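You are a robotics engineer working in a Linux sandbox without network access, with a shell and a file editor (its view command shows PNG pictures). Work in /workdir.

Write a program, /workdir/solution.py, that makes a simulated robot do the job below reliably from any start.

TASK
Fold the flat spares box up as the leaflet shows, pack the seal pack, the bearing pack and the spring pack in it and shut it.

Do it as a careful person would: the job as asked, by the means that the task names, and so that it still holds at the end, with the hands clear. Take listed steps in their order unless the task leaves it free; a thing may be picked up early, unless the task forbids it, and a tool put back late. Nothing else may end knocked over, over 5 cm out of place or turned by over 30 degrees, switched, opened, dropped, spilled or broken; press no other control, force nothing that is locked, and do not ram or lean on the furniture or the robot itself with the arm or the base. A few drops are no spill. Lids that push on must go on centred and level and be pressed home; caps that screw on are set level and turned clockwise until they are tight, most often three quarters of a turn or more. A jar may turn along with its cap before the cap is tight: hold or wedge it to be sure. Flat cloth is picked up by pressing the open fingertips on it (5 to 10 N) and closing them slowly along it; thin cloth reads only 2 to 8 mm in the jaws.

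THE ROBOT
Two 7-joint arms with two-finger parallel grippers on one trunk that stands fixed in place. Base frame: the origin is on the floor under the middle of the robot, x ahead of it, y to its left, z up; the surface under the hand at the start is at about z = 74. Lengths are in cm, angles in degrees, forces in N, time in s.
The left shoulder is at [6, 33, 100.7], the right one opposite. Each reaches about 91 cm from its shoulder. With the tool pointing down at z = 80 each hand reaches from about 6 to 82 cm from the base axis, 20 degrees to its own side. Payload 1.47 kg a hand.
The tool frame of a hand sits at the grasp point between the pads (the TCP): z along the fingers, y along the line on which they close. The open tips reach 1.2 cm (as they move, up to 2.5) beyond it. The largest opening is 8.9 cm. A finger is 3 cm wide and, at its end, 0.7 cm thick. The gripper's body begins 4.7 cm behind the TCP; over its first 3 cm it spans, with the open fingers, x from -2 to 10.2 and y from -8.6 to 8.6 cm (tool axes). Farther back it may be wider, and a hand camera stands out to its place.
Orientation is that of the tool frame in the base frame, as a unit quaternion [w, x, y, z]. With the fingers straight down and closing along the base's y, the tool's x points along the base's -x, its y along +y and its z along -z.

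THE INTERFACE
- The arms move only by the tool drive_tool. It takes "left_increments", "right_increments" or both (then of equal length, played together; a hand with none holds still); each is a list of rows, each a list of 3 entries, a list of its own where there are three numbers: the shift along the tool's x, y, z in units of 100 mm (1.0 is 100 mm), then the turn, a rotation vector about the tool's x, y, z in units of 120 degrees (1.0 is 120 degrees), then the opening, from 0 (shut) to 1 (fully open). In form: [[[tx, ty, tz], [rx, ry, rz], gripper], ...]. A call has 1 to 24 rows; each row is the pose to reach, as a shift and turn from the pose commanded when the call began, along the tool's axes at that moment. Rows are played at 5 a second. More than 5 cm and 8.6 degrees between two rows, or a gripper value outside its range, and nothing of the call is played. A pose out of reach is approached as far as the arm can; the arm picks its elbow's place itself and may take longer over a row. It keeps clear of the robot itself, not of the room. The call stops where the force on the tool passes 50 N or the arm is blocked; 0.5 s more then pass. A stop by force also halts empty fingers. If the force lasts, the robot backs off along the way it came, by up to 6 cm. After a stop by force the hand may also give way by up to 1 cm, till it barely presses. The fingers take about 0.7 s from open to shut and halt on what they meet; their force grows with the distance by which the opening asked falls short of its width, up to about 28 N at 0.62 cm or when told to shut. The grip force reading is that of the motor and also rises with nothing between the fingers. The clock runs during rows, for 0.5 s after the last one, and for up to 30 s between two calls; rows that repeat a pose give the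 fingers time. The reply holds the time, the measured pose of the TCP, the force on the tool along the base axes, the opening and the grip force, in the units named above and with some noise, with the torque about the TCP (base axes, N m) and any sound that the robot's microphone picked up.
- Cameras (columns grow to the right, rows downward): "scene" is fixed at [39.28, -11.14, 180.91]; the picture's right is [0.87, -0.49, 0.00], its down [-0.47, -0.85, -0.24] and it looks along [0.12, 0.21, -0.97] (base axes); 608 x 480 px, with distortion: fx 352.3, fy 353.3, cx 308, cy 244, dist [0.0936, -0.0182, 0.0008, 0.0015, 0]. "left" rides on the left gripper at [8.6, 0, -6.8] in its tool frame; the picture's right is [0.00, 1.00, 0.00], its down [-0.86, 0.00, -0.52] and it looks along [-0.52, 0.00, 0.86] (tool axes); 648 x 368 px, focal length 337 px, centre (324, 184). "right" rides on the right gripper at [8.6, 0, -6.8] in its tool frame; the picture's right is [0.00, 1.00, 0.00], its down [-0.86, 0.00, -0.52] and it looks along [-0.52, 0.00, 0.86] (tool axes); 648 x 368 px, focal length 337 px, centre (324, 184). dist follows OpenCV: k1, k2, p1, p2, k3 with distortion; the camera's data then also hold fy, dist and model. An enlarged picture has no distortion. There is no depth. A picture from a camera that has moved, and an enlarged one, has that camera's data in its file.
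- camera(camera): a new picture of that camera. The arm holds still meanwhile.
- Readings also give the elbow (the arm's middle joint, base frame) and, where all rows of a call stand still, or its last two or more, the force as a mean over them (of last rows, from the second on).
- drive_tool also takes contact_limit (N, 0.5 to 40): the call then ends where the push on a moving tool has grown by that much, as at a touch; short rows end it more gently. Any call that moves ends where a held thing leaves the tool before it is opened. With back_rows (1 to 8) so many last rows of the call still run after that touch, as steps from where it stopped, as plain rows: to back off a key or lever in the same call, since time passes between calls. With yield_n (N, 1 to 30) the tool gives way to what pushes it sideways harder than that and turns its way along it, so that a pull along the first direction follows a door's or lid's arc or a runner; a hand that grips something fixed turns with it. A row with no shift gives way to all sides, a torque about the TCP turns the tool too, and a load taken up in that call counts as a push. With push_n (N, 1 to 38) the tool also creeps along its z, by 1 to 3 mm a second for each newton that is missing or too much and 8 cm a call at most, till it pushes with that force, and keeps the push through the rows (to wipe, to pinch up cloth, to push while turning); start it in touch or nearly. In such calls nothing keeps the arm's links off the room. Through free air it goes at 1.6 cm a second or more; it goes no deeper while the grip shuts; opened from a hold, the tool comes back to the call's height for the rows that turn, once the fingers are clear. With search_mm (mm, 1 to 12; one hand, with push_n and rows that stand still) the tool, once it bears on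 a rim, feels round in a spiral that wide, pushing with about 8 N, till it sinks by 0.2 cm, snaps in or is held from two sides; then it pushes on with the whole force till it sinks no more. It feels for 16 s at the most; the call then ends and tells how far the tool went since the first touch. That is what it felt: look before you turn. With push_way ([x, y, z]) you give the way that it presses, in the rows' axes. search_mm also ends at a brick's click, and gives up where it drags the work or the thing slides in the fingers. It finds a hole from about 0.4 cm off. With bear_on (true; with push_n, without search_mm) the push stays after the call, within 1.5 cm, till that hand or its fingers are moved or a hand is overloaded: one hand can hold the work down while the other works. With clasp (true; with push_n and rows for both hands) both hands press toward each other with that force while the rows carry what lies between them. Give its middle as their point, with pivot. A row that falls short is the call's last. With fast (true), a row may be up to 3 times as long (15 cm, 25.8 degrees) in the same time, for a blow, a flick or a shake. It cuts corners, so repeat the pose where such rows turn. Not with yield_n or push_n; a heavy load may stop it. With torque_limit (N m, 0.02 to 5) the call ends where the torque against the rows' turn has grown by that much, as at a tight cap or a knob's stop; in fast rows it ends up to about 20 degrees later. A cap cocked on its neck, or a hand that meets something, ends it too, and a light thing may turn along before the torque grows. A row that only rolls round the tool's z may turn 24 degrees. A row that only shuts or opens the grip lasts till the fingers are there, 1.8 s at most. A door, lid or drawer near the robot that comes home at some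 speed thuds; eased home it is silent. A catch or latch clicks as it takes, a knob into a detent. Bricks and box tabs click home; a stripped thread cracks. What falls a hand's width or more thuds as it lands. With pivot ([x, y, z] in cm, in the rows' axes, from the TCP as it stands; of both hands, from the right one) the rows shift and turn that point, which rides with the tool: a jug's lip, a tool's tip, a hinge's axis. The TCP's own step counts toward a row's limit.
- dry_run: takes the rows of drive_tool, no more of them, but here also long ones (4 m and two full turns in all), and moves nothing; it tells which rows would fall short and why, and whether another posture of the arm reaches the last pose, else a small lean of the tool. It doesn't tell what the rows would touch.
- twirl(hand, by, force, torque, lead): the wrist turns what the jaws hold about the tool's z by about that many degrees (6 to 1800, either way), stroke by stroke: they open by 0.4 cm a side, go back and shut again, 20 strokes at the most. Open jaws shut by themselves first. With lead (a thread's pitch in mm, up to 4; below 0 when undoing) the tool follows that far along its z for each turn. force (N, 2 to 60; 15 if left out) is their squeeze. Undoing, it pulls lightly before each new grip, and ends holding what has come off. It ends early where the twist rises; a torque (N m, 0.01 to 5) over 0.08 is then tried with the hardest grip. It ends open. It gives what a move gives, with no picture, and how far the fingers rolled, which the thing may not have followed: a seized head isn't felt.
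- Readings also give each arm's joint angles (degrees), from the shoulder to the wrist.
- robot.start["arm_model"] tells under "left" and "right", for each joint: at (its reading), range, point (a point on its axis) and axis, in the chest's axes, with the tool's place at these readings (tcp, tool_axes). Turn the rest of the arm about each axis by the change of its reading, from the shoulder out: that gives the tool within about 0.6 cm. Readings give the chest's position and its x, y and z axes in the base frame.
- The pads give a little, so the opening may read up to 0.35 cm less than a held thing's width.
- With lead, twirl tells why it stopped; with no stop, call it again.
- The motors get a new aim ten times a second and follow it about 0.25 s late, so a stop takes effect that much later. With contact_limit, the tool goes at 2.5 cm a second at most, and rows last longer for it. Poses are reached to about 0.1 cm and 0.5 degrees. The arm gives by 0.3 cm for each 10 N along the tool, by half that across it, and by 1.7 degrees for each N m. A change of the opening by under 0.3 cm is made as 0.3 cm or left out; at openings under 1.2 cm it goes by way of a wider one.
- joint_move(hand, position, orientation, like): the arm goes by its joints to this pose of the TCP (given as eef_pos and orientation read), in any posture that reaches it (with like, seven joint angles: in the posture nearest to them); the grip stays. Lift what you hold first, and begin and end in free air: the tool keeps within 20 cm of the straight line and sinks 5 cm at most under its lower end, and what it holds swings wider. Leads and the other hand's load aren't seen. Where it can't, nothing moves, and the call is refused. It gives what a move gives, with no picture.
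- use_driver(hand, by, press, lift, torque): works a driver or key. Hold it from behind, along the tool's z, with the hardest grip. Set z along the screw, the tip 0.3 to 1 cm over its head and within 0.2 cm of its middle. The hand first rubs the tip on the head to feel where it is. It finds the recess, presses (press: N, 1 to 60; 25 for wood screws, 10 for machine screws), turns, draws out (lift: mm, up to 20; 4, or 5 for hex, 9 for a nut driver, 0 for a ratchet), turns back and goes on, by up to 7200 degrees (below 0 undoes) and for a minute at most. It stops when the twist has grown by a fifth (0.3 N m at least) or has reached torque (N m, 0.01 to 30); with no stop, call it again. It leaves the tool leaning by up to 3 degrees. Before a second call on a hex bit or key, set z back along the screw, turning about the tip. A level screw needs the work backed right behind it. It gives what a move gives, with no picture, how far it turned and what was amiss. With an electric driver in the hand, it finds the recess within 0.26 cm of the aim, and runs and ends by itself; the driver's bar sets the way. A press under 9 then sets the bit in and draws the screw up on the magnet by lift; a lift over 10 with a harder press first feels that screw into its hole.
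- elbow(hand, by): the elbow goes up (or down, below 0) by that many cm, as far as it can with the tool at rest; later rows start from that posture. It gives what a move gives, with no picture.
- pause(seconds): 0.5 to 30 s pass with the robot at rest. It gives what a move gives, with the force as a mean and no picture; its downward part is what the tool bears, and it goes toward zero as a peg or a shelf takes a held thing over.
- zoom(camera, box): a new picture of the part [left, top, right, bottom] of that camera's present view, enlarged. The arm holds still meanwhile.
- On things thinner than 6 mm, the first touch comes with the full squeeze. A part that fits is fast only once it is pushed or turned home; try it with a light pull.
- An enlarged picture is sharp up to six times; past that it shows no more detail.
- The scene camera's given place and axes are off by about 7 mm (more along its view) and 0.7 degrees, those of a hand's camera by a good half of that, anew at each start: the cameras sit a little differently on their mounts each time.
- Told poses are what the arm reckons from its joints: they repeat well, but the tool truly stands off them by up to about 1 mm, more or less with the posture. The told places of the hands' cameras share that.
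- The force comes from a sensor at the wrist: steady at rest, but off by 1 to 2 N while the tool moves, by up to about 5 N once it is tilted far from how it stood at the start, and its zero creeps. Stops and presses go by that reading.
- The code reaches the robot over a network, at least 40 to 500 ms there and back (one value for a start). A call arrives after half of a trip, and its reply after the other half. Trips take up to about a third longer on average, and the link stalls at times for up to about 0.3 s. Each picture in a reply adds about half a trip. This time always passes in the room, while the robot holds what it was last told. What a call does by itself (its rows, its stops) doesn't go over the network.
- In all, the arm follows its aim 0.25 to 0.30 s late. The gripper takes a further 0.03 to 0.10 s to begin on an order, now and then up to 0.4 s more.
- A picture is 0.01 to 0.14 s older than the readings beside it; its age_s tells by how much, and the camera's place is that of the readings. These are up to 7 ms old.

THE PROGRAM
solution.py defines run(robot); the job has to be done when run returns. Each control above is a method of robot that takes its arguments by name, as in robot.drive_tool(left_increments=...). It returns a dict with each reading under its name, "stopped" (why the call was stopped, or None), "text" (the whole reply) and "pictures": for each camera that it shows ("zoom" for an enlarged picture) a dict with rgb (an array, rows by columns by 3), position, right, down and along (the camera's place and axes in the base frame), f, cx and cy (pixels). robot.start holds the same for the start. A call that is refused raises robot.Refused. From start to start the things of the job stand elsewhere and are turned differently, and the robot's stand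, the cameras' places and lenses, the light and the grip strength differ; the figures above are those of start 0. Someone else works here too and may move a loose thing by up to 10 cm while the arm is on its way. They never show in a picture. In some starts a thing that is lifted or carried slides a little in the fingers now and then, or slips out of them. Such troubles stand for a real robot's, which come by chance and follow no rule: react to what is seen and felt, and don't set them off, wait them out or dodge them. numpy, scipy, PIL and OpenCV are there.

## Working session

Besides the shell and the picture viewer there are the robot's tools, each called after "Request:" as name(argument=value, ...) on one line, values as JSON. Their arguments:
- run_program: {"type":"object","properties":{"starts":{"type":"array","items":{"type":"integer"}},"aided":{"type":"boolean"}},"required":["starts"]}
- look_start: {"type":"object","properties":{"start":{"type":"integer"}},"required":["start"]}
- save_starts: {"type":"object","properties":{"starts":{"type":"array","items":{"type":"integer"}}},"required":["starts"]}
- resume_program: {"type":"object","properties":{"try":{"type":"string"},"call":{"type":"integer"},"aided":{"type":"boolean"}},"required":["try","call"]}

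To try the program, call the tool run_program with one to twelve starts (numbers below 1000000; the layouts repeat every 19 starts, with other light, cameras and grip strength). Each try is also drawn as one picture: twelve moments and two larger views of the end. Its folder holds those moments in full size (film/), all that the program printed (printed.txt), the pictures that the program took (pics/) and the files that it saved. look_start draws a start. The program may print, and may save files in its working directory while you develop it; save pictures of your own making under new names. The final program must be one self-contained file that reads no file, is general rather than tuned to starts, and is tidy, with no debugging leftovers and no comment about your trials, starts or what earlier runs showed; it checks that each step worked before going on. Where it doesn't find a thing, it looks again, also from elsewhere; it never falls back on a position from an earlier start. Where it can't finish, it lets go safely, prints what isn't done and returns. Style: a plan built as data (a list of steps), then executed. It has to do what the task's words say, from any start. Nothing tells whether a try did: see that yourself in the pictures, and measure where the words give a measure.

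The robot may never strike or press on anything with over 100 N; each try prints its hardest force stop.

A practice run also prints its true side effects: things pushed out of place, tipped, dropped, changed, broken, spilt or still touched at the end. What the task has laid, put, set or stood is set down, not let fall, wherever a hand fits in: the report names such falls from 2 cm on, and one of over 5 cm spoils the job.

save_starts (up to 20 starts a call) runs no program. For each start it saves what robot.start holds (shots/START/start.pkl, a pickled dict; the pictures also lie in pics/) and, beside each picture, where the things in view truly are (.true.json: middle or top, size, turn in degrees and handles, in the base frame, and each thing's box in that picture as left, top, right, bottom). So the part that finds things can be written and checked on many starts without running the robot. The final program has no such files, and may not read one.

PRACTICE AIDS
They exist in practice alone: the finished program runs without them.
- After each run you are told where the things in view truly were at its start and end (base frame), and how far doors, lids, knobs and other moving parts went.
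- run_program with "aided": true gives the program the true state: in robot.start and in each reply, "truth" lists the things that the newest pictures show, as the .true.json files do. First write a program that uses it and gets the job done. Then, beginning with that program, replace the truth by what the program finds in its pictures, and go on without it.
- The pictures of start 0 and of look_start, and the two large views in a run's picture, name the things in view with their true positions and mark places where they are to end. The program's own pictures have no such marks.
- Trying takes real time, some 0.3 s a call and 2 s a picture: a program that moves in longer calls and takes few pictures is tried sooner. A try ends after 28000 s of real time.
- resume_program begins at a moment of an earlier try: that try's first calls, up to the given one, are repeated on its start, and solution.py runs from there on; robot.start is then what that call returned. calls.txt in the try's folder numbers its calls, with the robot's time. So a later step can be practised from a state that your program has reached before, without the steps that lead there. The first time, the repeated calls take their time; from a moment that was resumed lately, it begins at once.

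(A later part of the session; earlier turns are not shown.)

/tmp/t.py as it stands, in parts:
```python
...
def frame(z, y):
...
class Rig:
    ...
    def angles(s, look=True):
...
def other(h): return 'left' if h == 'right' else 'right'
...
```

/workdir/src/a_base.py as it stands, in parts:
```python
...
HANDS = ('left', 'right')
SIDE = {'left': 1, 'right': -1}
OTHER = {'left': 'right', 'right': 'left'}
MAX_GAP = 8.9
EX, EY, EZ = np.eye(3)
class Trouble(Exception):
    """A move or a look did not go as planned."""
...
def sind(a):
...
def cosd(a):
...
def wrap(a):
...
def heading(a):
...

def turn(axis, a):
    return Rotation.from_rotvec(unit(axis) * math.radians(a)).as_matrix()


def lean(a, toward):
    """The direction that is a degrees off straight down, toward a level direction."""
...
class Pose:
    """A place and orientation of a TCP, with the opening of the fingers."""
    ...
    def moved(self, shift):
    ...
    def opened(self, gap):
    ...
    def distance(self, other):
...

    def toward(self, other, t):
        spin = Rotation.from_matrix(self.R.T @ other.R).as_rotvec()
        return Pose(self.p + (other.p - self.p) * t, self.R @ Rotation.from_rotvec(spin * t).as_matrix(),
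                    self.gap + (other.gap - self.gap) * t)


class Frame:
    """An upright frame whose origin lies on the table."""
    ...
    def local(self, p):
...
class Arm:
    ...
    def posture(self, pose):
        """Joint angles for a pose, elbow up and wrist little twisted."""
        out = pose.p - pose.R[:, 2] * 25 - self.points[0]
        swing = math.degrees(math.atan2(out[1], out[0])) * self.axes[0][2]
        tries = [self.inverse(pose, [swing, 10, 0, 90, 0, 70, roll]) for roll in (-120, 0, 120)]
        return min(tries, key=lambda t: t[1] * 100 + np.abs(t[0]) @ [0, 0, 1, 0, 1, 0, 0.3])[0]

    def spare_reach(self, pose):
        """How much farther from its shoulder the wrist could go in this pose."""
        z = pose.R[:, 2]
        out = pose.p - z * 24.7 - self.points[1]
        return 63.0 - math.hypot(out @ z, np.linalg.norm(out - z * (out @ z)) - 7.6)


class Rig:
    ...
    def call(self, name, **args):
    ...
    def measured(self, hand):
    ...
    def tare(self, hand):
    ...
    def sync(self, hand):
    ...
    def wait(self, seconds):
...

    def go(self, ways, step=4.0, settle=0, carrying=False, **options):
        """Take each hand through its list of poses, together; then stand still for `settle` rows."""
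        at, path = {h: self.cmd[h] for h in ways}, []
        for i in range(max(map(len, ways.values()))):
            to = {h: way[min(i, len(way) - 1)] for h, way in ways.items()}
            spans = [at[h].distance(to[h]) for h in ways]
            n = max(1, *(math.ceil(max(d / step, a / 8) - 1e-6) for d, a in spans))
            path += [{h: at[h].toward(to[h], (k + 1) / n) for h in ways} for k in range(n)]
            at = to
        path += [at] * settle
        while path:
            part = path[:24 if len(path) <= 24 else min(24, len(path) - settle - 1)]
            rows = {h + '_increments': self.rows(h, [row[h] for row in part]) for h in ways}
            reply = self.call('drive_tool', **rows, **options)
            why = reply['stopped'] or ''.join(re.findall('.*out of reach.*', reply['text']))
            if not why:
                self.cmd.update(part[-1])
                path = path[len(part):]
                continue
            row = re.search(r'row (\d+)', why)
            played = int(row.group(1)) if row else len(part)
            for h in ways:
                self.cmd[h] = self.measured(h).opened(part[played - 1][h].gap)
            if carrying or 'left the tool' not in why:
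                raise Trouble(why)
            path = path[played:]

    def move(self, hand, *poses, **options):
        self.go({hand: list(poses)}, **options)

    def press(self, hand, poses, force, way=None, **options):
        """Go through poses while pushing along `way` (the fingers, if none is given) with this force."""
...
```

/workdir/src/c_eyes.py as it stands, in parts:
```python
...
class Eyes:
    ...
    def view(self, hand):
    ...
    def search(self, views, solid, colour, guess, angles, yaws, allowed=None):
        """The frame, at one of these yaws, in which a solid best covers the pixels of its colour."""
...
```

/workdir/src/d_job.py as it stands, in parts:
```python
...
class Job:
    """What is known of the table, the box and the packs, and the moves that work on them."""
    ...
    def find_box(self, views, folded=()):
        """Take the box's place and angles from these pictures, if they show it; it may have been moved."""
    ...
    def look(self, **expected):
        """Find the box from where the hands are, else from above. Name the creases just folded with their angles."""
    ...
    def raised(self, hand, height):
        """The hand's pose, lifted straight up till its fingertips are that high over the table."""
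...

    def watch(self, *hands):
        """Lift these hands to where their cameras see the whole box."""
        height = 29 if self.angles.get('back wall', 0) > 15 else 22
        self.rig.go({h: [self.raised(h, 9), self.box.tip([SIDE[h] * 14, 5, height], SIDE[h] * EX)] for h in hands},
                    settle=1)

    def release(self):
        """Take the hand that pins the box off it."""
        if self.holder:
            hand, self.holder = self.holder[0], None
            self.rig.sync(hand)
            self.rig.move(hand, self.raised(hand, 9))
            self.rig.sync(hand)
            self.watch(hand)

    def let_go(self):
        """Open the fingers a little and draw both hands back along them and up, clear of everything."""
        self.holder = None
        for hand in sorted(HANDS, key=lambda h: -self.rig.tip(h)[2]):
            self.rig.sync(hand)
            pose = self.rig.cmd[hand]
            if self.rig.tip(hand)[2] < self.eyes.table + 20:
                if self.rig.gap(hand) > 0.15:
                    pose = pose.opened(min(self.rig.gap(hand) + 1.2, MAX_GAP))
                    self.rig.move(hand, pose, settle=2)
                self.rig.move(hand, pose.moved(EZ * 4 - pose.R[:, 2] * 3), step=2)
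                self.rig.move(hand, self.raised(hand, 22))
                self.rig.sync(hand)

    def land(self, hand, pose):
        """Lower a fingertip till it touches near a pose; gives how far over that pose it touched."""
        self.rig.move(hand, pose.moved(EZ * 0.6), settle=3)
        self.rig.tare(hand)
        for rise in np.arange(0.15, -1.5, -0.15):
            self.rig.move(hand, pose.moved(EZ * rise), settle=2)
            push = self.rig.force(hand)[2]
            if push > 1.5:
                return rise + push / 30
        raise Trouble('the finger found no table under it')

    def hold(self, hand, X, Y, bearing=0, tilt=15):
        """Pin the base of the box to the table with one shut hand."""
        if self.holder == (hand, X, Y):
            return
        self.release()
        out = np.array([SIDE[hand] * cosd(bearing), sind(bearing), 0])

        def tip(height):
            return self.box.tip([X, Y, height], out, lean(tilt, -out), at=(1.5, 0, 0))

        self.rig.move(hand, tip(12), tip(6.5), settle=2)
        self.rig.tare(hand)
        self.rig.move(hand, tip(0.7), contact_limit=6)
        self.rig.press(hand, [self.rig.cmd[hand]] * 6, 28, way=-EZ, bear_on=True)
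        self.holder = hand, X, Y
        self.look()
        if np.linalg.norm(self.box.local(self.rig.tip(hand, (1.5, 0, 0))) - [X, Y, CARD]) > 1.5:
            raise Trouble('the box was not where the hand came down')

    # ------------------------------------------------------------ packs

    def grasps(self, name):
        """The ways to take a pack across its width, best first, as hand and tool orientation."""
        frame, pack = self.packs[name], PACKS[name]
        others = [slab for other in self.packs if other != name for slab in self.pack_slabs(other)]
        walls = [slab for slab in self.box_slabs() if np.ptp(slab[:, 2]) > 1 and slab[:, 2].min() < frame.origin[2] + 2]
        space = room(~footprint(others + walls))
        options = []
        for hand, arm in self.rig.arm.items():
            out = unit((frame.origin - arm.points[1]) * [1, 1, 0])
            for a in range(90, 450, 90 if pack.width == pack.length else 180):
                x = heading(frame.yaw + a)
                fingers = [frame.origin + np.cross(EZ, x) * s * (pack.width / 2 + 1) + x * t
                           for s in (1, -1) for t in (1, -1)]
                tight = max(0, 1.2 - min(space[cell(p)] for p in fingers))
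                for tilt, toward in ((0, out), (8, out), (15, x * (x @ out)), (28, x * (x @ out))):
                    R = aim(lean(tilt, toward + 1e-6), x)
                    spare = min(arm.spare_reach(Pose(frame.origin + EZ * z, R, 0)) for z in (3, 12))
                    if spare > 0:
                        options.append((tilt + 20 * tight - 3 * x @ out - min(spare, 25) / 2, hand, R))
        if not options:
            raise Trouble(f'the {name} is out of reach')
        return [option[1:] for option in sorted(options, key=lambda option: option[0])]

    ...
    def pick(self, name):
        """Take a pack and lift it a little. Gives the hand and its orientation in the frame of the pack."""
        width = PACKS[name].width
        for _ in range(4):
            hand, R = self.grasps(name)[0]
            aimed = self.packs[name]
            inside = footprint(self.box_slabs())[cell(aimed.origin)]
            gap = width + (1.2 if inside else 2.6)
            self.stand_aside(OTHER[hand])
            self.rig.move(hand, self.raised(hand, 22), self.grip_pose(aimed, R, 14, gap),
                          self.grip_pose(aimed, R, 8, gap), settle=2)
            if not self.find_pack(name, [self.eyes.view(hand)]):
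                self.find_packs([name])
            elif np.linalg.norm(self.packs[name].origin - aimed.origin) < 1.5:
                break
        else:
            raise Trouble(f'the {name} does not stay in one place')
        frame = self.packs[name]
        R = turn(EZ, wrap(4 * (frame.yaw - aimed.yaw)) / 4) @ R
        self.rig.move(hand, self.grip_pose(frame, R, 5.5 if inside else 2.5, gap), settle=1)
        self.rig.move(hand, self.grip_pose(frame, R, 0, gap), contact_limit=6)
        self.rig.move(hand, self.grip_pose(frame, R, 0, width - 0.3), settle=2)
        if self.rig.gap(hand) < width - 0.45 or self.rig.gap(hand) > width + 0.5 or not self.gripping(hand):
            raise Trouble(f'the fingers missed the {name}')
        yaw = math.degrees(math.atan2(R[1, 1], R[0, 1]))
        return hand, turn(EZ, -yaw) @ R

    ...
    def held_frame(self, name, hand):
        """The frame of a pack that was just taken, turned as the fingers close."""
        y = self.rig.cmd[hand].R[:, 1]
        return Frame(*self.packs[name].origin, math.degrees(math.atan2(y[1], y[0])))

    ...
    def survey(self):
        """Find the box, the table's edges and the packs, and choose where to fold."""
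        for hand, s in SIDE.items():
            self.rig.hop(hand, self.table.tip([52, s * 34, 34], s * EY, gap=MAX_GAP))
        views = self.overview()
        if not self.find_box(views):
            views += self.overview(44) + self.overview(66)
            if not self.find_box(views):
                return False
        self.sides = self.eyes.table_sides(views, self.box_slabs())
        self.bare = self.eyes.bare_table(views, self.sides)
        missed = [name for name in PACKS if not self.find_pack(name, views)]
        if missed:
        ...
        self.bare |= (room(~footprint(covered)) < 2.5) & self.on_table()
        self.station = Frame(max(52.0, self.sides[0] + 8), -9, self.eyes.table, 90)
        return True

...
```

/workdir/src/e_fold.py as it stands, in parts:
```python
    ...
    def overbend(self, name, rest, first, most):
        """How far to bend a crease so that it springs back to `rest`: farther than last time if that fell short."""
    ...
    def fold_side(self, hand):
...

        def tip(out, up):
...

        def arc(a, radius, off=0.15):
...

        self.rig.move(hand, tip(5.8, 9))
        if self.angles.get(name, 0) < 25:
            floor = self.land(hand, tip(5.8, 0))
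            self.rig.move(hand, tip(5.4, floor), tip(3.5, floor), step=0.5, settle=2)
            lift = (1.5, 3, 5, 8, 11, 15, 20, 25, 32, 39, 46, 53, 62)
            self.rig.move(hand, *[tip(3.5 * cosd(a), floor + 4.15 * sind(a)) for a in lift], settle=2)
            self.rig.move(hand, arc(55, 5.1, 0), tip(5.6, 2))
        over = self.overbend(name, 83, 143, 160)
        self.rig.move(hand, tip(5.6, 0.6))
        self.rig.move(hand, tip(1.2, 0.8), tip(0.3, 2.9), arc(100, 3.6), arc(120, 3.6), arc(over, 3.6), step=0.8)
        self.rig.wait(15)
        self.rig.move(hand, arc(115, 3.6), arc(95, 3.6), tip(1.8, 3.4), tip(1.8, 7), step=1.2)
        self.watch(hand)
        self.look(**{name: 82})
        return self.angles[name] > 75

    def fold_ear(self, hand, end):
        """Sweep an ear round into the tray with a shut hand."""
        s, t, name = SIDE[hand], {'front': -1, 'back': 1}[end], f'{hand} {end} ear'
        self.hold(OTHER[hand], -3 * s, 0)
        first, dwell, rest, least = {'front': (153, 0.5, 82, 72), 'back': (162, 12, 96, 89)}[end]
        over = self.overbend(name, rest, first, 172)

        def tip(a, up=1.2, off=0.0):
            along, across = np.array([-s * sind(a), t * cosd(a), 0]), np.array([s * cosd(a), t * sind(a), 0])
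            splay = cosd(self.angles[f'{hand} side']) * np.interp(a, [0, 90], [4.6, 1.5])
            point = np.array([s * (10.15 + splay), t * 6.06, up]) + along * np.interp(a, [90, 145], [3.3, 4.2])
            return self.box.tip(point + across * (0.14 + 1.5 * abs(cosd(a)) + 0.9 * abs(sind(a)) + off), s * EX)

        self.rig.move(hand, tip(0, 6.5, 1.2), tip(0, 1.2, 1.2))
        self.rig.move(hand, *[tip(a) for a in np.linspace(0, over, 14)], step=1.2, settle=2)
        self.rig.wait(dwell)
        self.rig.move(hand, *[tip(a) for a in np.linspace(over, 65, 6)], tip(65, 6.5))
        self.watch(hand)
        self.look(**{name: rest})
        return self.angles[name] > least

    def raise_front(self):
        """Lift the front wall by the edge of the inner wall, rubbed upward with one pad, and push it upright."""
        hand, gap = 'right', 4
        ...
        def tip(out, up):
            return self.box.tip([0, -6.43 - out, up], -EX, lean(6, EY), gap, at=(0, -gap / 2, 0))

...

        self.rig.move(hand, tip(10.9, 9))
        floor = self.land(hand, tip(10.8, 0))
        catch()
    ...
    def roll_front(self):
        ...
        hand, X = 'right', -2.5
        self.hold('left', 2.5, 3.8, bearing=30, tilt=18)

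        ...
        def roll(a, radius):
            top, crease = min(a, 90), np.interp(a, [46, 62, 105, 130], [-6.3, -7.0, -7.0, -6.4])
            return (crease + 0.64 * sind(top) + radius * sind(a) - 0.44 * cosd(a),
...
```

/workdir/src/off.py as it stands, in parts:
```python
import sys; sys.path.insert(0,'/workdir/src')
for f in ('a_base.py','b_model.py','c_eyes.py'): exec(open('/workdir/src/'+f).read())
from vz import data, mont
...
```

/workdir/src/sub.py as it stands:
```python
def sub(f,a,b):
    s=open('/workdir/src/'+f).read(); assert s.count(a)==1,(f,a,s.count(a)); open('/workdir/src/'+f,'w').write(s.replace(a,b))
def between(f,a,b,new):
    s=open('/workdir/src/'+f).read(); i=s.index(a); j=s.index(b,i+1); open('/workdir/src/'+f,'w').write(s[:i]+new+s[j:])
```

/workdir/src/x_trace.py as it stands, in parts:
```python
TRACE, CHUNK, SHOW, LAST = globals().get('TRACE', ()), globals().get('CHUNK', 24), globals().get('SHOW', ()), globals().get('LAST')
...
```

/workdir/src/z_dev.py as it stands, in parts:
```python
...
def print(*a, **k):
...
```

```bash
cd /workdir/src && ./lg | cut -c1-150 | tr -s ' ' | sed 's/ box.*//'
```

```text
== runs/056_start16
[180] t=354 roll the inner wall over and lock its tabs
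 [187] look 0.91/165 at 54.1 -9.6 90 err 0.13 -0.03 0.3 | fw 46(-2) wt 4(+2) iw 1(+4) ls 76(+1) lfe 83(+3) lbe 93(+1) rs 77(-0) rfe 81(+4) rbe 94(-0)
 T190 r [ -2.4 -14.9 5.7] g0.0 F[-0. -0. 0.] fw 46 wt 4 iw 1 ls 76 lfe 83 rs 77 rfe 81
 T192 r [ -2.4 -11.7 7.1] g0.0 F[-0. -0. -0.] fw 64 wt 4 iw 1 ls 76 lfe 83 rs 77 rfe 82
 T194 r [-2.5 -9.6 8.1] g0.0 F[-0. -1. -0.] fw 76 wt 5 iw 2 ls 76 lfe 86 rs 77 rfe 86
 T196 r [-2.5 -7.2 8.6] g0.0 F[-0. -1. -0.] fw 89 wt 6 iw 3 ls 76 lfe 89 rs 77 rfe 89
 T198 r [-2.5 -5.6 9.1] g0.0 F[-0. -2. -0.] fw 92 wt 10 iw 6 ls 76 lfe 98 rs 77 rfe 98
 T200 r [-2.5 -4.1 8.5] g0.0 F[-1. -3. 2.] fw 96 wt 17 iw 12 ls 76 lfe 120 rs 76 rfe 120
 T202 r [-2.4 -3.6 8. ] g0.0 F[-1. -1. 5.] fw 97 wt 25 iw 13 ls 75 lfe 123 rs 74 rfe 121
 T204 r [-2.4 -3.2 6.9] g0.0 F[ 0. -1. 5.] fw 97 wt 40 iw 13 ls 75 lfe 123 rs 74 rfe 119
 T206 r [-2.4 -3. 6. ] g0.0 F[-1. -1. 10.] fw 95 wt 56 iw 14 ls 78 lfe 119 rs 77 rfe 119
 T208 r [-2.4 -3.7 5.8] g1.8 F[-2. 2. 10.] fw 95 wt 59 iw 14 ls 79 lfe 120 rs 79 rfe 120
 T210 r [-2.4 -4. 5.7] g2.6 F[-2. 2. 9.] fw 94 wt 61 iw 14 ls 79 lfe 120 rs 79 rfe 121
 T212 r [-2.4 -4.5 5.6] g3.4 F[-2. 3. 9.] fw 94 wt 63 iw 13 ls 80 lfe 121 rs 80 rfe 121
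 T214 r [-2.4 -4.9 5.6] g4.2 F[-1. 2. 8.] fw 93 wt 66 iw 12 ls 81 lfe 120 rs 81 rfe 119
 T216 r [-2.3 -5.3 5.5] g5.1 F[-1. 2. 7.] fw 93 wt 68 iw 11 ls 82 lfe 121 rs 82 rfe 120
 T218 r [-2.3 -5.4 5.5] g5.5 F[-0. 2. 6.] fw 92 wt 69 iw 11 ls 82 lfe 119 rs 82 rfe 119
 T220 r [-2.4 -5.5 5.1] g5.3 F[-0. 2. 6.] fw 84 wt 78 iw 11 ls 84 lfe 108 rs 84 rfe 107
 T222 r [-2.3 -5.4 4.2] g5.1 F[-1. 0. 7.] fw 79 wt 82 iw 10 ls 84 lfe 100 rs 85 rfe 98
 T224 r [-2.3 -5. 3.6] g4.1 F[-0. -0. 10.] fw 90 wt 78 iw 8 ls 86 lfe 107 rs 86 rfe 104
 T226 r [-2.3 -5. 3.6] g3.9 F[ 1. -3. 9.] fw 91 wt 77 iw 8 ls 86 lfe 107 rs 87 rfe 105
 T228 r [-2.3 -5. 2.7] g4.2 F[-1. -3. 11.] fw 91 wt 84 iw 8 ls 89 lfe 105 rs 89 rfe 103
 T230 r [-2.3 -5.2 1.7] g4.2 F[ 2. -8. 8.] fw 91 wt 75 iw 5 ls 87 lfe 98 rs 88 rfe 94
 T232 r [-2.3 -5.2 1.5] g4.3 F[ 2. -8. 9.] fw 91 wt 77 iw 6 ls 87 lfe 98 rs 88 rfe 93
 T234 r [-2.3 -5.3 1.5] g4.2 F[-0. -2. 10.] fw 90 wt 78 iw 6 ls 87 lfe 96 rs 88 rfe 91
 T236 r [-2.3 -5.4 1.2] g4.2 F[-0. 1. 9.] fw 88 wt 81 iw 7 ls 87 lfe 95 rs 88 rfe 90
 T238 r [-2.3 -5.7 1.2] g4.2 F[0. 0. 8.] fw 84 wt 85 iw 7 ls 88 lfe 90 rs 88 rfe 89
 T240 r [-2.3 -6.2 1.2] g4.2 F[0. 1. 7.] fw 79 wt 90 iw 8 ls 88 lfe 89 rs 88 rfe 89
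 T242 r [-2.3 -6.5 1.1] g4.2 F[-1. 3. 7.] fw 75 wt 93 iw 9 ls 89 lfe 88 rs 89 rfe 88
 T244 r [-2.3 -6.9 1. ] g4.2 F[-1. 6. 6.] fw 71 wt 97 iw 9 ls 90 lfe 88 rs 90 rfe 88
 [245] STOP stopped in row 3 (right hand): the held thing left the tool; the commanded pose is now the measured one
 [246] STOP stopped in row 1 (right hand): the held thing left the tool; the commanded pose is now the measured one
 T247 r [-2.3 -7.9 1.6] g3.7 F[-1. 1. 4.] fw 60 wt 100 iw 7 ls 90 lfe 88 rs 90 rfe 88
 T249 r [-2.3 -8.2 1.5] g3.6 F[-2. 10. 16.] fw 56 wt 102 iw 10 ls 90 lfe 88 rs 90 rfe 88
 T251 r [-2.3 -6.7 1.5] g3.5 F[ 0. -3. 14.] fw 79 wt 96 iw 4 ls 89 lfe 104 rs 89 rfe 101
 [252] STOP stopped in row 3 (right hand): the held thing left the tool; the commanded pose is now the measured one
 T253 r [-2.3 -6.9 2.3] g3.4 F[-1. -1. 3.] fw 80 wt 86 iw 4 ls 86 lfe 95 rs 87 rfe 91
 T255 r [-2.5 -6.1 6.7] g3.0 F[-1. -1. 1.] fw 76 wt 67 iw 2 ls 80 lfe 86 rs 82 rfe 87
 T257 r [-4. -6.1 5.7] g0.0 F[-0. 1. 5.] fw 60 wt 92 iw 7 ls 84 lfe 86 rs 84 rfe 85
 T259 r [-4. -6.2 5. ] g0.0 F[-1. 2. 5.] fw 56 wt 103 iw 7 ls 90 lfe 88 rs 90 rfe 88
 T261 r [-3.9 -6.4 4.9] g0.0 F[-3. 6. 18.] fw 56 wt 104 iw 7 ls 90 lfe 88 rs 90 rfe 88
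 T263 r [-4. -6. 7.3] g0.0 F[ 0. -1. -6.] fw 66 wt 71 iw 2 ls 80 lfe 84 rs 82 rfe 85
 [273] look 0.57/233 at 55.4 -8.4 91 err 0.10 -0.08 0.2 | iw 0(+98) ls 80(+9) lfe 83(+7) rs 82(+7) rfe 81(+9)
roll the inner wall over and lock its tabs: it did not work
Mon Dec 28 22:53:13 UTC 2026
```

```bash
cd /workdir/src && cat > x_b.py <<'E'
def exp(self, _):
    rig = self.rig
    def ang(n):
        rig.call('camera', camera='scene'); 
        if TRUTH.get(n, {}).get('call') != NCALL[0]: rig.call('camera', camera='left'); rig.call('camera', camera='right')
        return TRUTH[n]['now']
    for hand in ('left',):
        s, name = SIDE[hand], f'{hand} side'
        self.hold(OTHER[hand], -3 * s, 0)
        log('hold', rig.force(OTHER[hand]) @ self.box.R)
        for mode, df, tilt in (('pos', 0, 0), ('pos', 0.06, 0), ('pos', -0.15, 0), (8, 0, 0), (8, 0.06, 0), (8, -0.1, 0), (8, 0, 2), (8, 0, -2), (4, 0, 0), (14, 0, 0)):
            def tip(out, up): return self.box.tip([s * (10.15 + out), 0, up], s * EX, lean(tilt, -s * EX), at=(-1.5, 0, 0))
            rig.move(hand, tip(5.8, 9))
            floor = self.land(hand, tip(5.8, 0)) + df
            F = lambda: (rig.force(hand) @ self.box.R).round(0); P = lambda: self.box.local(rig.tip(hand, (-1.5, 0, 0))).round(2)[::2] - [10.15 * s, 0]
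            if mode == 'pos':
                rig.move(hand, tip(5.4, floor), tip(3.5, floor), step=0.5, settle=2); a = F(), P()
                rig.move(hand, *[tip(3.5 * cosd(a), floor + 4.15 * sind(a)) for a in (1.5, 3, 5, 8, 11, 15)], settle=2)
            else:
                rig.move(hand, tip(5.4, floor), tip(4.7, floor), step=0.5)
                way = -s * self.box.R[:, 0]
                rig.press(hand, [rig.cmd[hand]] * 6, mode, way=way); a = F(), P()
                st = rig.cmd[hand]
                rig.press(hand, [st.moved(EZ * z + way * z * z / 9) for z in (0.15, 0.3, 0.5, 0.7, 0.9, 1.1)], mode, way=way, settle=2)
            log(name, mode, df, tilt, 'floor %.2f' % (floor - df), *a, '->', F(), P(), ang(name))
            rig.move(hand, tip(6, 1.1)); rig.move(hand, tip(3.5, 2.5), tip(3.5, 0.25)); self.watch(hand); self.find_box([self.eyes.view(h) for h in HANDS])
    hand, gap = 'right', 4
    self.hold('left', 0, 4.5, bearing=75)
    log('hold', rig.force('left') @ self.box.R)
    for force, df, tilt in ((7, 0, 6), (7, 0.06, 6), (7, -0.1, 6), (4, 0, 6), (11, 0, 6), (7, 0, 12), (7, 0, 0), (4, 0, 12)):
        def tip(out, up): return self.box.tip([0, -6.43 - out, up], -EX, lean(tilt, EY), gap, at=(0, -gap / 2, 0))
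        F = lambda: (rig.force(hand) @ self.box.R).round(0); P = lambda: self.box.local(rig.tip(hand, (0, -gap / 2, 0))).round(2)[1:]
        rig.move(hand, tip(10.9, 9)); floor = self.land(hand, tip(10.8, 0)) + df
        rig.move(hand, tip(10.7, floor), tip(9.9, floor), step=0.5); way = self.box.R[:, 1]
        rig.press(hand, [rig.cmd[hand]] * 6, force, way=way); a = F(), P()
        st = rig.cmd[hand]
        rig.press(hand, [st.moved(EZ * z + way * z * z / 15) for z in (0.2, 0.4, 0.6, 0.9, 1.2)], force, way=way, settle=2)
        log('front', force, df, tilt, 'floor %.2f' % (floor - df), *a, '->', F(), P(), ang('front wall'), TRUTH['wall top']['now'], TRUTH['inner wall']['now'])
        rig.move(hand, tip(11, 1.2), tip(11, 3)); rig.move(hand, tip(8, 3), tip(8, 0.3)); self.watch(hand); self.find_box([self.eyes.view(h) for h in HANDS])
    raise SystemExit
PLAN[4] = Step(PLAN[4].name, exp, (0,), 1)
E
./mk 054_start4 "right side" x_b.py x_trace.py
```

```text
fold the right side up call 113
```

Request:
resume_program(try="054_start4", call=113, aided=true)

```text
start 4: the program ran to its end; ended at 456 s after 229 calls; force stops 0; side effects: sb box is still touched; picture: runs/057_start4/film.png
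truly, at the start (base frame, cm): flat spares box middle [53.5, -15.4, 74.1], turned -92.0 degrees; seal pack middle [47.8, 11.5, 74.9], turned -27.0 degrees; flat spares box inside top [53.7, -15.4, 74.3], turned -92.0 degrees; bearing pack middle [60.9, -40.7, 74.9], turned 86.0 degrees; spring pack middle [77.0, -44.8, 74.9], turned 82.0 degrees; flat spares box left side middle [53.9, -2.8, 74.1], turned to 0.0 degrees (shut 90.0, open 0.0); flat spares box left back ear middle [62.7, -3.1, 74.1], turned to 0.0 degrees (shut 90.0, open 0.0); flat spares box left front ear middle [44.9, -2.6, 74.1], turned to -0.0 degrees (shut 90.0, open 0.0); flat spares box right front ear middle [44.2, -27.7, 74.1], turned to -0.0 degrees (shut 90.0, open 0.0); flat spares box right side middle [53.2, -28.0, 74.1], turned to 0.0 degrees (shut 90.0, open 0.0); flat spares box left lid wing middle [71.3, -4.4, 74.1], turned to 0.0 degrees (shut 90.0, open 0.0); flat spares box right back ear middle [61.9, -28.2, 74.1], turned to 0.0 degrees (shut 90.0, open 0.0); flat spares box back wall middle [62.4, -15.7, 74.1], turned to -0.0 degrees (shut 90.0, open 0.0); flat spares box front wall middle [44.7, -15.1, 74.1], turned to -0.0 degrees (shut 90.0, open 0.0); flat spares box wall top middle [42.0, -15.1, 74.1], turned to -0.0 degrees (shut 90.0, open 0.0); flat spares box inner wall middle [39.3, -15.0, 74.1], turned to -0.0 degrees (shut 90.0, open 0.0)
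truly, at the end (base frame, cm): flat spares box middle [53.8, -9.4, 74.1], turned 89.0 degrees; seal pack middle [47.5, 19.9, 74.9], turned -27.0 degrees; flat spares box inside top [53.6, -9.4, 74.3], turned 89.0 degrees; bearing pack middle [60.9, -40.7, 74.9], turned 86.0 degrees; spring pack middle [70.9, -44.7, 74.9], turned 81.0 degrees; flat spares box back wall middle [45.0, -9.3, 74.2], turned to 0.0 degrees (shut 90.0, open 0.0); flat spares box left side middle [53.6, -22.0, 74.2], turned to 0.0 degrees (shut 90.0, open 0.0); flat spares box left back ear middle [44.9, -21.8, 74.2], turned to 0.0 degrees (shut 90.0, open 0.0); flat spares box front wall middle [62.6, -9.5, 74.2], turned to 0.0 degrees (shut 90.0, open 0.0); flat spares box inner wall middle [68.0, -9.5, 74.2], turned to 0.1 degrees (shut 90.0, open 0.0); flat spares box wall top middle [65.4, -9.5, 74.2], turned to -0.1 degrees (shut 90.0, open 0.0); flat spares box lid middle [36.7, -9.2, 74.1], turned to -0.2 degrees (shut 90.0, open 0.0); flat spares box right side middle [53.9, 3.2, 74.2], turned to 0.0 degrees (shut 90.0, open 0.0); flat spares box right back ear middle [45.2, 3.3, 74.2], turned to 0.2 degrees (shut 90.0, open 0.0); flat spares box left front ear middle [62.6, -22.0, 74.2], turned to 0.0 degrees (shut 90.0, open 0.0); flat spares box left lid wing middle [36.3, -20.7, 74.1], turned to 0.0 degrees (shut 90.0, open 0.0)
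truly, parts that move: flat spares box left side turns from 90 (shut) to 0 (open) degrees: 0 at the start, 0 to 0 on the way, 0 at the end; flat spares box left back ear turns from 90 (shut) to 0 (open) degrees: 0 at the start, 0 to 0 on the way, 0 at the end; flat spares box left front ear turns from 90 (shut) to 0 (open) degrees: -0 at the start, -0 to 0.1 on the way, 0 at the end; flat spares box right front ear turns from 90 (shut) to 0 (open) degrees: -0 at the start, -0 to 0.1 on the way, 0.1 at the end; flat spares box right side turns from 90 (shut) to 0 (open) degrees: 0 at the start, 0 to 10.2 on the way, 0 at the end; flat spares box left lid wing turns from 90 (shut) to 0 (open) degrees: 0 at the start, 0 to 0 on the way, 0 at the end; flat spares box right back ear turns from 90 (shut) to 0 (open) degrees: 0 at the start, 0 to 0.2 on the way, 0.2 at the end; flat spares box back wall turns from 90 (shut) to 0 (open) degrees: -0 at the start, -0 to -0 on the way, 0 at the end
```

```bash
cd /workdir/src && ./lg | cut -c1-150 | tr -s ' ' | sed 's/ err.*//; s/\[[0-9]*\] look [^ ]* //'
```

```text
== runs/057_start4
[113] t=160 fold the right side up
 at 52.9 -8.8 90
hold [-3.1 7.69 20.33]
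left side pos 0 0 floor -0.06 [15. 3. 8.] [ 4.62 -0.03] -> [13. -0. 0.] [4.56 0.67] 8.4
 at 53.1 -9.0 90
left side pos 0.06 0 floor -0.09 [16. 4. 7.] [ 4.68 -0.03] -> [14. 0. 0.] [4.58 0.66] 8.6
 at 53.3 -9.1 89
left side pos -0.15 0 floor -0.06 [18. 6. 11.] [ 4.78 -0.05] -> [15. 1. -1.] [4.75 0.43] 5.4
 at 53.4 -9.1 89
left side 8 0 0 floor 0.00 [7. 1. 2.] [ 4.76 -0.05] -> [ 8. 0. -1.] [4.69 0.77] 9.6
 at 53.4 -9.0 89
left side 8 0.06 0 floor -0.34 [8. 2. 3.] [4.79 0.01] -> [ 8. 0. -1.] [4.7 0.86] 10.2
 at 53.4 -9.0 89
left side 8 -0.1 0 floor -0.32 [9. 2. 7.] [ 4.76 -0.03] -> [ 8. -1. -1.] [4.7 0.7] 8.6
 at 53.4 -9.0 89
left side 8 0 2 floor -0.19 [8. 1. 4.] [4.77 0.07] -> [ 8. -1. -1.] [4.66 0.86] 9.4
 at 53.4 -9.0 89
left side 8 0 -2 floor -0.34 [9. 3. 4.] [ 4.8 -0.02] -> [ 8. 0. -1.] [4.72 0.77] 9.6
 at 53.5 -9.0 89
left side 4 0 0 floor -0.32 [5. 1. 4.] [ 4.8 -0.01] -> [0. 0. 0.] [4.24 1.01] 0.3
 at 53.5 -8.9 89
left side 14 0 0 floor -0.08 [11. 4. 7.] [ 4.78 -0.04] -> [14. 1. -0.] [4.69 0.59] 7.5
 at 53.5 -8.9 89
 at 53.5 -9.1 89
hold [ 2.55 4.69 13.74]
front 7 0 6 floor -0.08 [ 0. -6. 0.] [-16.51 0.16] -> [ 0. -6. 0.] [-16.38 1.34] 4.5 3.3 2.9
 at 53.6 -9.2 89
front 7 0.06 6 floor 0.20 [ 1. -7. 0.] [-16.43 0.3 ] -> [ 1. -6. 0.] [-16.28 1.5 ] 5.0 3.8 3.4
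 at 53.7 -9.3 89
front 7 -0.1 6 floor 0.23 [ 1. -7. 0.] [-16.38 0.06] -> [ 1. -6. 0.] [-16.26 1.28] 4.1 3.4 3.1
 at 53.8 -9.4 89
front 4 0 6 floor 0.09 [ 0. -5. 0.] [-16.43 0.02] -> [ 0. -4. -0.] [-16.33 1.11] 4.1 2.3 1.9
 at 53.8 -9.3 89
front 11 0 6 floor -0.06 [ 1. -9. 0.] [-16.31 0.33] -> [ 0. -9. 1.] [-16.13 1.52] 4.0 5.0 4.6
 at 53.8 -9.4 89
 [338] STOP right hand out of reach, approached as far as the arm can: row 8 (row 8: the arm is stretched; short by 1.3 cm and 1.0 degrees)
fold the right side up: right hand out of reach, approached as far as the arm can: row 8 (row 8: the arm is stretched; short by 1.3 cm and 1.0 degrees
 [340] STOP right hand out of reach, approached as far as the arm can: row 1 (row 1: the arm is stretched; short by 1.0 cm and 0.0 degrees)
fold the right side up: right hand out of reach, approached as far as the arm can: row 1 (row 1: the arm is stretched; short by 1.0 cm and 0.0 degrees
Not done: fold the right side up; fold the left side up; fold the left front ear in; fold the left back ear in; fold the right front ear in; fold the 
 [342] STOP right hand out of reach, approached as far as the arm can: row 1 (row 1: the arm is stretched; short by 0.9 cm and 0.0 degrees)
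letting go: right hand out of reach, approached as far as the arm can: row 1 (row 1: the arm is stretched; short by 0.9 cm and 0.0 degrees)
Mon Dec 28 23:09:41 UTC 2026
```

```bash
cd /workdir/src
cat > /tmp/e.py <<'E'
from sub import *
sub('a_base.py','''    def toward(self, other, t):
        spin = Rotation.from_matrix(self.R.T @ other.R).as_rotvec()
        return Pose(self.p + (other.p - self.p) * t, self.R @ Rotation.from_rotvec(spin * t).as_matrix(),
                    self.gap + (other.gap - self.gap) * t)
''','''    def toward(self, other, t, swing=0.0):
        """The pose part of the way to another, turning about the vertical by `swing` and else the shortest way."""
        spin = Rotation.from_matrix(self.R.T @ turn(EZ, -swing) @ other.R).as_rotvec()
        R = turn(EZ, swing * t) @ self.R @ Rotation.from_rotvec(spin * t).as_matrix()
        return Pose(self.p + (other.p - self.p) * t, R, self.gap + (other.gap - self.gap) * t)
''')
sub('a_base.py','''def turn(axis, a):''','''def bearing_of(v):
    return math.degrees(math.atan2(v[1], v[0]))


def turn(axis, a):''')
sub('a_base.py','''        swing = math.degrees(math.atan2(out[1], out[0])) * self.axes[0][2]
''','''        swing = bearing_of(out) * self.axes[0][2]
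''')
sub('a_base.py','''    def spare_reach(self, pose):''','''    def twist(self, pose):
        """How far the wrist is rolled in a pose with the fingers down; it cannot pass half a turn."""
        return wrap(bearing_of(pose.R[:, 0]) - bearing_of(pose.p - self.points[1]))

    def swing(self, a, b):
        """The turn about the vertical between two poses where the wrist has to go the long way round, else 0."""
        roll = self.twist(b) - self.twist(a)
        swing = roll + wrap(bearing_of(b.p - self.points[1]) - bearing_of(a.p - self.points[1]))
        return swing if abs(swing) > 150 and max(a.R[2, 2], b.R[2, 2]) < -0.8 else 0.0

    def spare_reach(self, pose):''')
between('a_base.py','    def go(self','    def move(self','''    def go(self, ways, step=4.0, settle=0, carrying=False, slack=0.4, **options):
        """Take each hand through its list of poses, together; then stand still for `settle` rows."""
        at, path = {h: self.cmd[h] for h in ways}, []
        for i in range(max(map(len, ways.values()))):
            to = {h: way[min(i, len(way) - 1)] for h, way in ways.items()}
            swings = {h: self.arm[h].swing(at[h], to[h]) for h in ways}
            spans = [(*at[h].distance(to[h]), 1.15 * abs(swings[h])) for h in ways]
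            n = max(1, *(math.ceil(max(d / step, a / 8, b / 8) - 1e-6) for d, a, b in spans))
            path += [{h: at[h].toward(to[h], (k + 1) / n, swings[h]) for h in ways} for k in range(n)]
            at = to
        path += [at] * settle
        while path:
            part = path[:24 if len(path) <= 24 else min(24, len(path) - settle - 1)]
            rows = {h + '_increments': self.rows(h, [row[h] for row in part]) for h in ways}
            reply = self.call('drive_tool', **rows, **options)
            stopped, played = reply['stopped'], len(part)
            if stopped or 'out of reach' in reply['text']:
                row = re.search(r'row (\\d+)', stopped or '')
                played = int(row.group(1)) if row else played
                for h in ways:
                    self.cmd[h] = self.measured(h).opened(part[played - 1][h].gap)
                if stopped and (carrying or 'left the tool' not in stopped):
                    raise Trouble(stopped)
                if not stopped and max(self.cmd[h].distance(part[-1][h])[0] for h in ways) > slack:
                    raise Trouble('a pose is out of reach')
            else:
                self.cmd.update(part[-1])
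            path = path[played:]

''')
between('d_job.py','    def watch(self','    def release(self','''    def watch(self, *hands):
        """Lift these hands to where their cameras see the whole box."""
        height = 29 if self.angles.get('back wall', 0) > 15 else 22
        self.rig.go({h: [self.raised(h, 9), self.box.tip([SIDE[h] * 14, 5, height], SIDE[h] * EX)] for h in hands},
                    settle=1, slack=8)

''')
between('d_job.py','    def let_go(self','    # ------------------------------------------------------------ packs','''    def let_go(self):
        """Open the fingers a little and draw both hands back along them and up, clear of everything."""
        self.holder = None
        for hand in sorted(HANDS, key=lambda h: -self.rig.tip(h)[2]):
            self.rig.sync(hand)
            pose = self.rig.cmd[hand]
            if self.rig.tip(hand)[2] > self.eyes.table + 20:
                continue
            if self.rig.gap(hand) > 0.15:
                pose = pose.opened(min(self.rig.gap(hand) + 1.2, MAX_GAP))
            try:
                self.rig.move(hand, pose, settle=2, slack=8)
                self.rig.move(hand, pose.moved(EZ * 4 - pose.R[:, 2] * 3), step=2, slack=8)
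                self.rig.move(hand, self.raised(hand, 22), slack=8)
            except Trouble as trouble:
                print(f'the {hand} hand did not come free: {trouble}')
            self.rig.sync(hand)

    def land(self, hand, pose):
        """Press a fingertip lightly on the table near a pose; gives how far over that pose it rests."""
        self.rig.move(hand, pose.moved(EZ * 0.8), settle=3)
        self.rig.tare(hand)
        self.rig.move(hand, pose.moved(EZ * 0.2), contact_limit=8)
        self.rig.press(hand, [self.rig.cmd[hand]] * 5, 6, way=-EZ)
        rise = self.rig.cmd[hand].p[2] - pose.p[2]
        if self.rig.force(hand)[2] < 2:
            raise Trouble('the finger found no table under it')
        return rise

    def hold(self, hand, X, Y, bearing=0, tilt=15):
        """Pin the base of the box to the table with one shut hand."""
        if self.holder == (hand, X, Y):
            return
        self.release()
        out = np.array([SIDE[hand] * cosd(bearing), sind(bearing), 0])

        def tip(height):
            return self.box.tip([X, Y, height], out, lean(tilt, -out), at=(1.5, 0, 0))

        self.rig.move(hand, tip(12), tip(6.5), settle=2)
        self.rig.tare(hand)
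        self.rig.move(hand, tip(0.7), contact_limit=6)
        inward = self.rig.arm[hand].points[1] - self.box.origin
        self.rig.press(hand, [self.rig.cmd[hand]] * 8, 28, way=lean(10, inward), bear_on=True)
        self.holder = hand, X, Y
        self.look()
        if np.linalg.norm(self.box.local(self.rig.tip(hand, (1.5, 0, 0))) - [X, Y, CARD]) > 1.5:
            raise Trouble('the box was not where the hand came down')

''')
sub('d_job.py',"                x = heading(frame.yaw + a)\n","                x = heading(frame.yaw + a)\n                if x @ out < -0.3:\n                    continue\n")
sub('d_job.py',"        yaw = math.degrees(math.atan2(R[1, 1], R[0, 1]))\n        return hand, turn(EZ, -yaw) @ R","        return hand, turn(EZ, -bearing_of(R[:, 1])) @ R")
sub('d_job.py','''        y = self.rig.cmd[hand].R[:, 1]
        return Frame(*self.packs[name].origin, math.degrees(math.atan2(y[1], y[0])))''','''        return Frame(*self.packs[name].origin, bearing_of(self.rig.cmd[hand].R[:, 1]))''')
sub('d_job.py',"Frame(max(52.0, self.sides[0] + 8), -9, self.eyes.table, 90)","Frame(max(51.5, self.sides[0] + 7), -10, self.eyes.table, 90)")
between('e_fold.py','        self.rig.move(hand, tip(5.8, 9))','    def raise_front','''        self.rig.move(hand, tip(5.8, 9))
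        if self.angles.get(name, 0) < 25:
            floor = self.land(hand, tip(5.8, 0)) - 0.08
            self.rig.move(hand, tip(5.4, floor), tip(3.5, floor), step=0.5, settle=2)
            lift = (2, 4, 6, 8, 11, 15, 20, 25, 32, 39, 46, 53, 62)
            self.rig.move(hand, *[tip(3.5 * cosd(a), floor + 4.25 * sind(a)) for a in lift], settle=2)
            self.rig.move(hand, arc(55, 5.1, 0), tip(5.6, 2))
        over = self.overbend(name, 89, 154, 165)
        self.rig.move(hand, tip(5.6, 0.6))
        self.rig.move(hand, tip(1.2, 0.8), tip(0.3, 2.9), *[arc(a, 3.6) for a in (100, 120, 138, over)], step=0.8)
        self.rig.wait(15)
        self.rig.move(hand, arc(125, 3.6), arc(100, 3.6), tip(1.5, 3.4), tip(1.5, 7), step=1.2)
        self.watch(hand)
        self.look(**{name: 88})
        return self.angles[name] > 84

    def fold_ear(self, hand, end):
        """Sweep an ear round into the tray with a shut hand, never dragging its side inward."""
        s, t, name = SIDE[hand], {'front': -1, 'back': 1}[end], f'{hand} {end} ear'
        self.hold(OTHER[hand], -3 * s, 0)
        first, dwell, rest, least = {'front': (153, 0.5, 82, 72), 'back': (162, 12, 96, 89)}[end]
        over = self.overbend(name, rest, first, 172)

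        def tip(inward, along, tilt=0.0, up=1.2):
            return self.box.tip([s * (10.15 - inward), t * (6.06 + along), up], s * EX, lean(tilt, -s * EX))

        def bend(a, radius=3.8):
            return tip(radius * sind(a) + 1.3 - 0.14 * cosd(a), radius * cosd(a) + 0.9 + 0.14 * sind(a))

        self.rig.move(hand, tip(-3.4, 4.3, 10, 6.5), tip(-3.4, 4.3, 10))
        self.rig.move(hand, tip(5.2, 4.3, 10), *[bend(a) for a in np.linspace(90, over, 7)], step=1.2, settle=2,
                      contact_limit=12)
        self.rig.wait(dwell)
        self.rig.move(hand, *[bend(a) for a in np.linspace(over, 90, 4)], tip(5.1, 2.8), tip(5.1, 2.8, up=6.5))
        self.watch(hand)
        self.look(**{name: rest})
        return self.angles[name] > least

''')
sub('e_fold.py',"self.hold('left', 0, 4.5, bearing=75)","self.hold('left', 2.5, 3.8, bearing=30, tilt=18)")
sub('e_fold.py',"self.box.tip([0, -6.43 - out, up], -EX, lean(6, EY)","self.box.tip([-1, -6.43 - out, up], -EX, lean(5, EY)")
sub('e_fold.py',"        self.rig.move(hand, tip(10.9, 9))\n        floor = self.land(hand, tip(10.8, 0))","        self.rig.move(hand, tip(6, 12), tip(10.8, 7), slack=2)\n        floor = self.land(hand, tip(10.8, 0)) - 0.05")
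sub('e_fold.py',"np.interp(a, [46, 62, 105, 130], [-6.3, -7.0, -7.0, -6.4])","np.interp(a, [46, 62, 105, 130], [-6.3, -6.6, -6.6, -6.35])")
E
./py /tmp/e.py; cat > x_a.py <<'E'
TRACE=('roll the inner','left front ear'); CHUNK=2; SHOW=('fw','wt','iw','lfe','rfe','ls','rs'); LAST='roll the inner'; TRIES=1; CAMS=('scene',); BELOW=9.5
_land=Job.land
def land(self,*a):
    r=_land(self,*a); log('   floor %.2f'%r, (self.rig.force(self.holder[0])@self.box.R).round(0)); return r
Job.land=land
E
./mk 054_start4 "right side" x_a.py x_trace.py
```

```text
fold the right side up call 113
```

Request:
resume_program(try="054_start4", call=113, aided=true)

```text
start 4: the program ran to its end; ended at 345 s after 91 calls; force stops 1, the hardest at 52 N; side effects: none; picture: runs/058_start4/film.png
truly, at the start (base frame, cm): flat spares box middle [53.5, -15.4, 74.1], turned -92.0 degrees; seal pack middle [47.8, 11.5, 74.9], turned -27.0 degrees; flat spares box inside top [53.7, -15.4, 74.3], turned -92.0 degrees; bearing pack middle [60.9, -40.7, 74.9], turned 86.0 degrees; spring pack middle [77.0, -44.8, 74.9], turned 82.0 degrees; flat spares box left side middle [53.9, -2.8, 74.1], turned to 0.0 degrees (shut 90.0, open 0.0); flat spares box left back ear middle [62.7, -3.1, 74.1], turned to 0.0 degrees (shut 90.0, open 0.0); flat spares box left front ear middle [44.9, -2.6, 74.1], turned to -0.0 degrees (shut 90.0, open 0.0); flat spares box right front ear middle [44.2, -27.7, 74.1], turned to -0.0 degrees (shut 90.0, open 0.0); flat spares box right side middle [53.2, -28.0, 74.1], turned to 0.0 degrees (shut 90.0, open 0.0); flat spares box left lid wing middle [71.3, -4.4, 74.1], turned to 0.0 degrees (shut 90.0, open 0.0); flat spares box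 right back ear middle [61.9, -28.2, 74.1], turned to 0.0 degrees (shut 90.0, open 0.0); flat spares box back wall middle [62.4, -15.7, 74.1], turned to -0.0 degrees (shut 90.0, open 0.0); flat spares box front wall middle [44.7, -15.1, 74.1], turned to -0.0 degrees (shut 90.0, open 0.0); flat spares box wall top middle [42.0, -15.1, 74.1], turned to -0.0 degrees (shut 90.0, open 0.0); flat spares box inner wall middle [39.3, -15.0, 74.1], turned to -0.0 degrees (shut 90.0, open 0.0)
truly, at the end (base frame, cm): flat spares box middle [53.6, -9.3, 74.2], turned 91.0 degrees; flat spares box inside top [53.4, -9.3, 74.3], turned 91.0 degrees; bearing pack middle [60.9, -40.7, 74.9], turned 86.0 degrees; spring pack middle [70.9, -44.7, 74.9], turned 81.0 degrees; flat spares box right back ear middle [47.7, -1.3, 77.1], turned to 95.6 degrees (shut 90.0, open 0.0); flat spares box left back ear middle [45.0, -21.0, 76.2], turned to -15.5 degrees (shut 90.0, open 0.0); flat spares box right side middle [53.5, 1.4, 76.5], turned to 77.8 degrees (shut 90.0, open 0.0); flat spares box left side middle [53.7, -20.2, 76.5], turned to 72.5 degrees (shut 90.0, open 0.0); flat spares box left front ear middle [60.0, -17.3, 77.3], turned to 84.2 degrees (shut 90.0, open 0.0); flat spares box right front ear middle [59.9, -1.4, 77.1], turned to 82.6 degrees (shut 90.0, open 0.0); flat spares box left lid wing middle [36.3, -21.0, 74.1], turned to 0.0 degrees (shut 90.0, open 0.0); flat spares box right lid wing middle [36.0, 2.0, 74.1], turned to 0.0 degrees (shut 90.0, open 0.0); flat spares box back wall middle [44.8, -9.4, 74.2], turned to 0.1 degrees (shut 90.0, open 0.0); flat spares box lid middle [36.5, -9.5, 74.1], turned to -0.3 degrees (shut 90.0, open 0.0); flat spares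 box front wall middle [62.4, -9.2, 74.2], turned to 0.1 degrees (shut 90.0, open 0.0); flat spares box wall top middle [65.1, -9.2, 74.2], turned to -0.0 degrees (shut 90.0, open 0.0)
truly, parts that move: flat spares box left side turns from 90 (shut) to 0 (open) degrees: 0 at the start, 0 to 149.9 on the way, 72.5 at the end; flat spares box left back ear turns from 90 (shut) to 0 (open) degrees: 0 at the start, -41.7 to 0 on the way, -15.5 at the end; flat spares box left front ear turns from 90 (shut) to 0 (open) degrees: -0 at the start, -41.7 to 151.6 on the way, 84.2 at the end; flat spares box right front ear turns from 90 (shut) to 0 (open) degrees: -0 at the start, -26.5 to 152 on the way, 82.6 at the end; flat spares box right side turns from 90 (shut) to 0 (open) degrees: 0 at the start, 0 to 145.6 on the way, 77.8 at the end; flat spares box left lid wing turns from 90 (shut) to 0 (open) degrees: 0 at the start, 0 to 0 on the way, 0 at the end; flat spares box right back ear turns from 90 (shut) to 0 (open) degrees: 0 at the start, -26.5 to 160.5 on the way, 95.6 at the end; flat spares box back wall turns from 90 (shut) to 0 (open) degrees: -0 at the start, -0 to 0.1 on the way, 0.1 at the end
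```

```bash
cd /workdir/src && ./lg | cut -c1-150 | tr -s ' ' | sed 's/ box \[.*//; s/ err.*|/ |/; s/ fw 0 wt -*0 iw -*0//'
```

```text
== runs/058_start4
[113] t=160 fold the right side up
 [118] look 0.99/196 at 52.8 -9.0 90 |
 floor -0.02 [ 7. 8. 30.]
 [132] look 0.87/148 at 53.0 -8.9 90 | rs 89(+1) rfe -20(+20) rbe -20(+20)
[132] t=206 fold the left side up
 [139] look 0.74/166 at 52.8 -8.8 90 | rfe -20(+20) rbe -20(+20)
 floor -0.04 [-1. 8. 30.]
 [153] look 0.60/107 at 53.3 -9.4 90 | ls 87(+0) lfe -12(+12) lbe -12(+12) rfe -20(+20) rbe -20(+20)
[153] t=256 fold the left front ear in
 T155 l [ 13.5 -10.4 0.9] g0.0 F[-0. 0. -0.] ls 87 lfe -12 rs 89 rfe -20
 T157 l [ 5. -7.1 0.9] g0.0 F[-0. 0. 0.] ls 85 lfe 96 rs 89 rfe -20
 T159 l [ 5.2 -5.7 0.8] g0.0 F[-0. -0. -0.] ls 84 lfe 114 rs 89 rfe -20
 T161 l [ 5.9 -4.5 0.9] g0.0 F[-1. 0. 0.] ls 83 lfe 130 rs 89 rfe -20
 T163 l [ 7. -3.5 0.9] g0.0 F[-1. 0. 0.] ls 79 lfe 152 rs 89 rfe -20
 T166 l [ 5.9 -4.4 0.8] g0.0 F[-0. 0. 0.] ls 79 lfe 131 rs 89 rfe -20
 T168 l [ 5. -7.1 1. ] g0.0 F[-1. 1. 3.] ls 81 lfe 96 rs 89 rfe -20
 T170 l [ 5. -8.8 6.2] g0.0 F[-0. -0. -0.] ls 81 lfe 83 rs 89 rfe -20
 [173] look 0.64/119 at 53.3 -9.3 90 | ls 81(+1) lfe 83(+3) lbe -12(+12) rfe -20(+20) rbe -20(+20)
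[173] t=277 fold the left back ear in
 [180] look 0.69/123 at 53.4 -9.3 89 | ls 78(+0) lfe 83(+3) lbe 96(+0) rfe -20(+20) rbe -20(+20)
[180] t=304 fold the right front ear in
 [187] look 0.89/149 at 53.2 -9.2 90 | lfe 83(+3) rfe -20(+20) rbe -20(+20)
 [194] look 0.94/158 at 53.2 -9.3 90 | lfe 83(+3) rs 81(+1) rfe 84(+2) rbe -20(+20)
[194] t=332 fold the right back ear in
 [195] STOP stopped in row 7 (right hand): the force on the tool passed its limit at 52 N (the readings are from after the stop); the commande
fold the right back ear in: stopped in row 7 (right hand): the force on the tool passed its limit at 52 N (the readings are from after the stop); the 
 [204] look 0.84/294 at 53.6 -9.3 91 | lfe 83(+4) rs 72(+0) rbe -16(+16)
Not done: fold the right back ear in; fold the front wall up; roll the inner wall over and lock its tabs; fold the back wall and the lid up; fold the 
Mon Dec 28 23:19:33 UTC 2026
```

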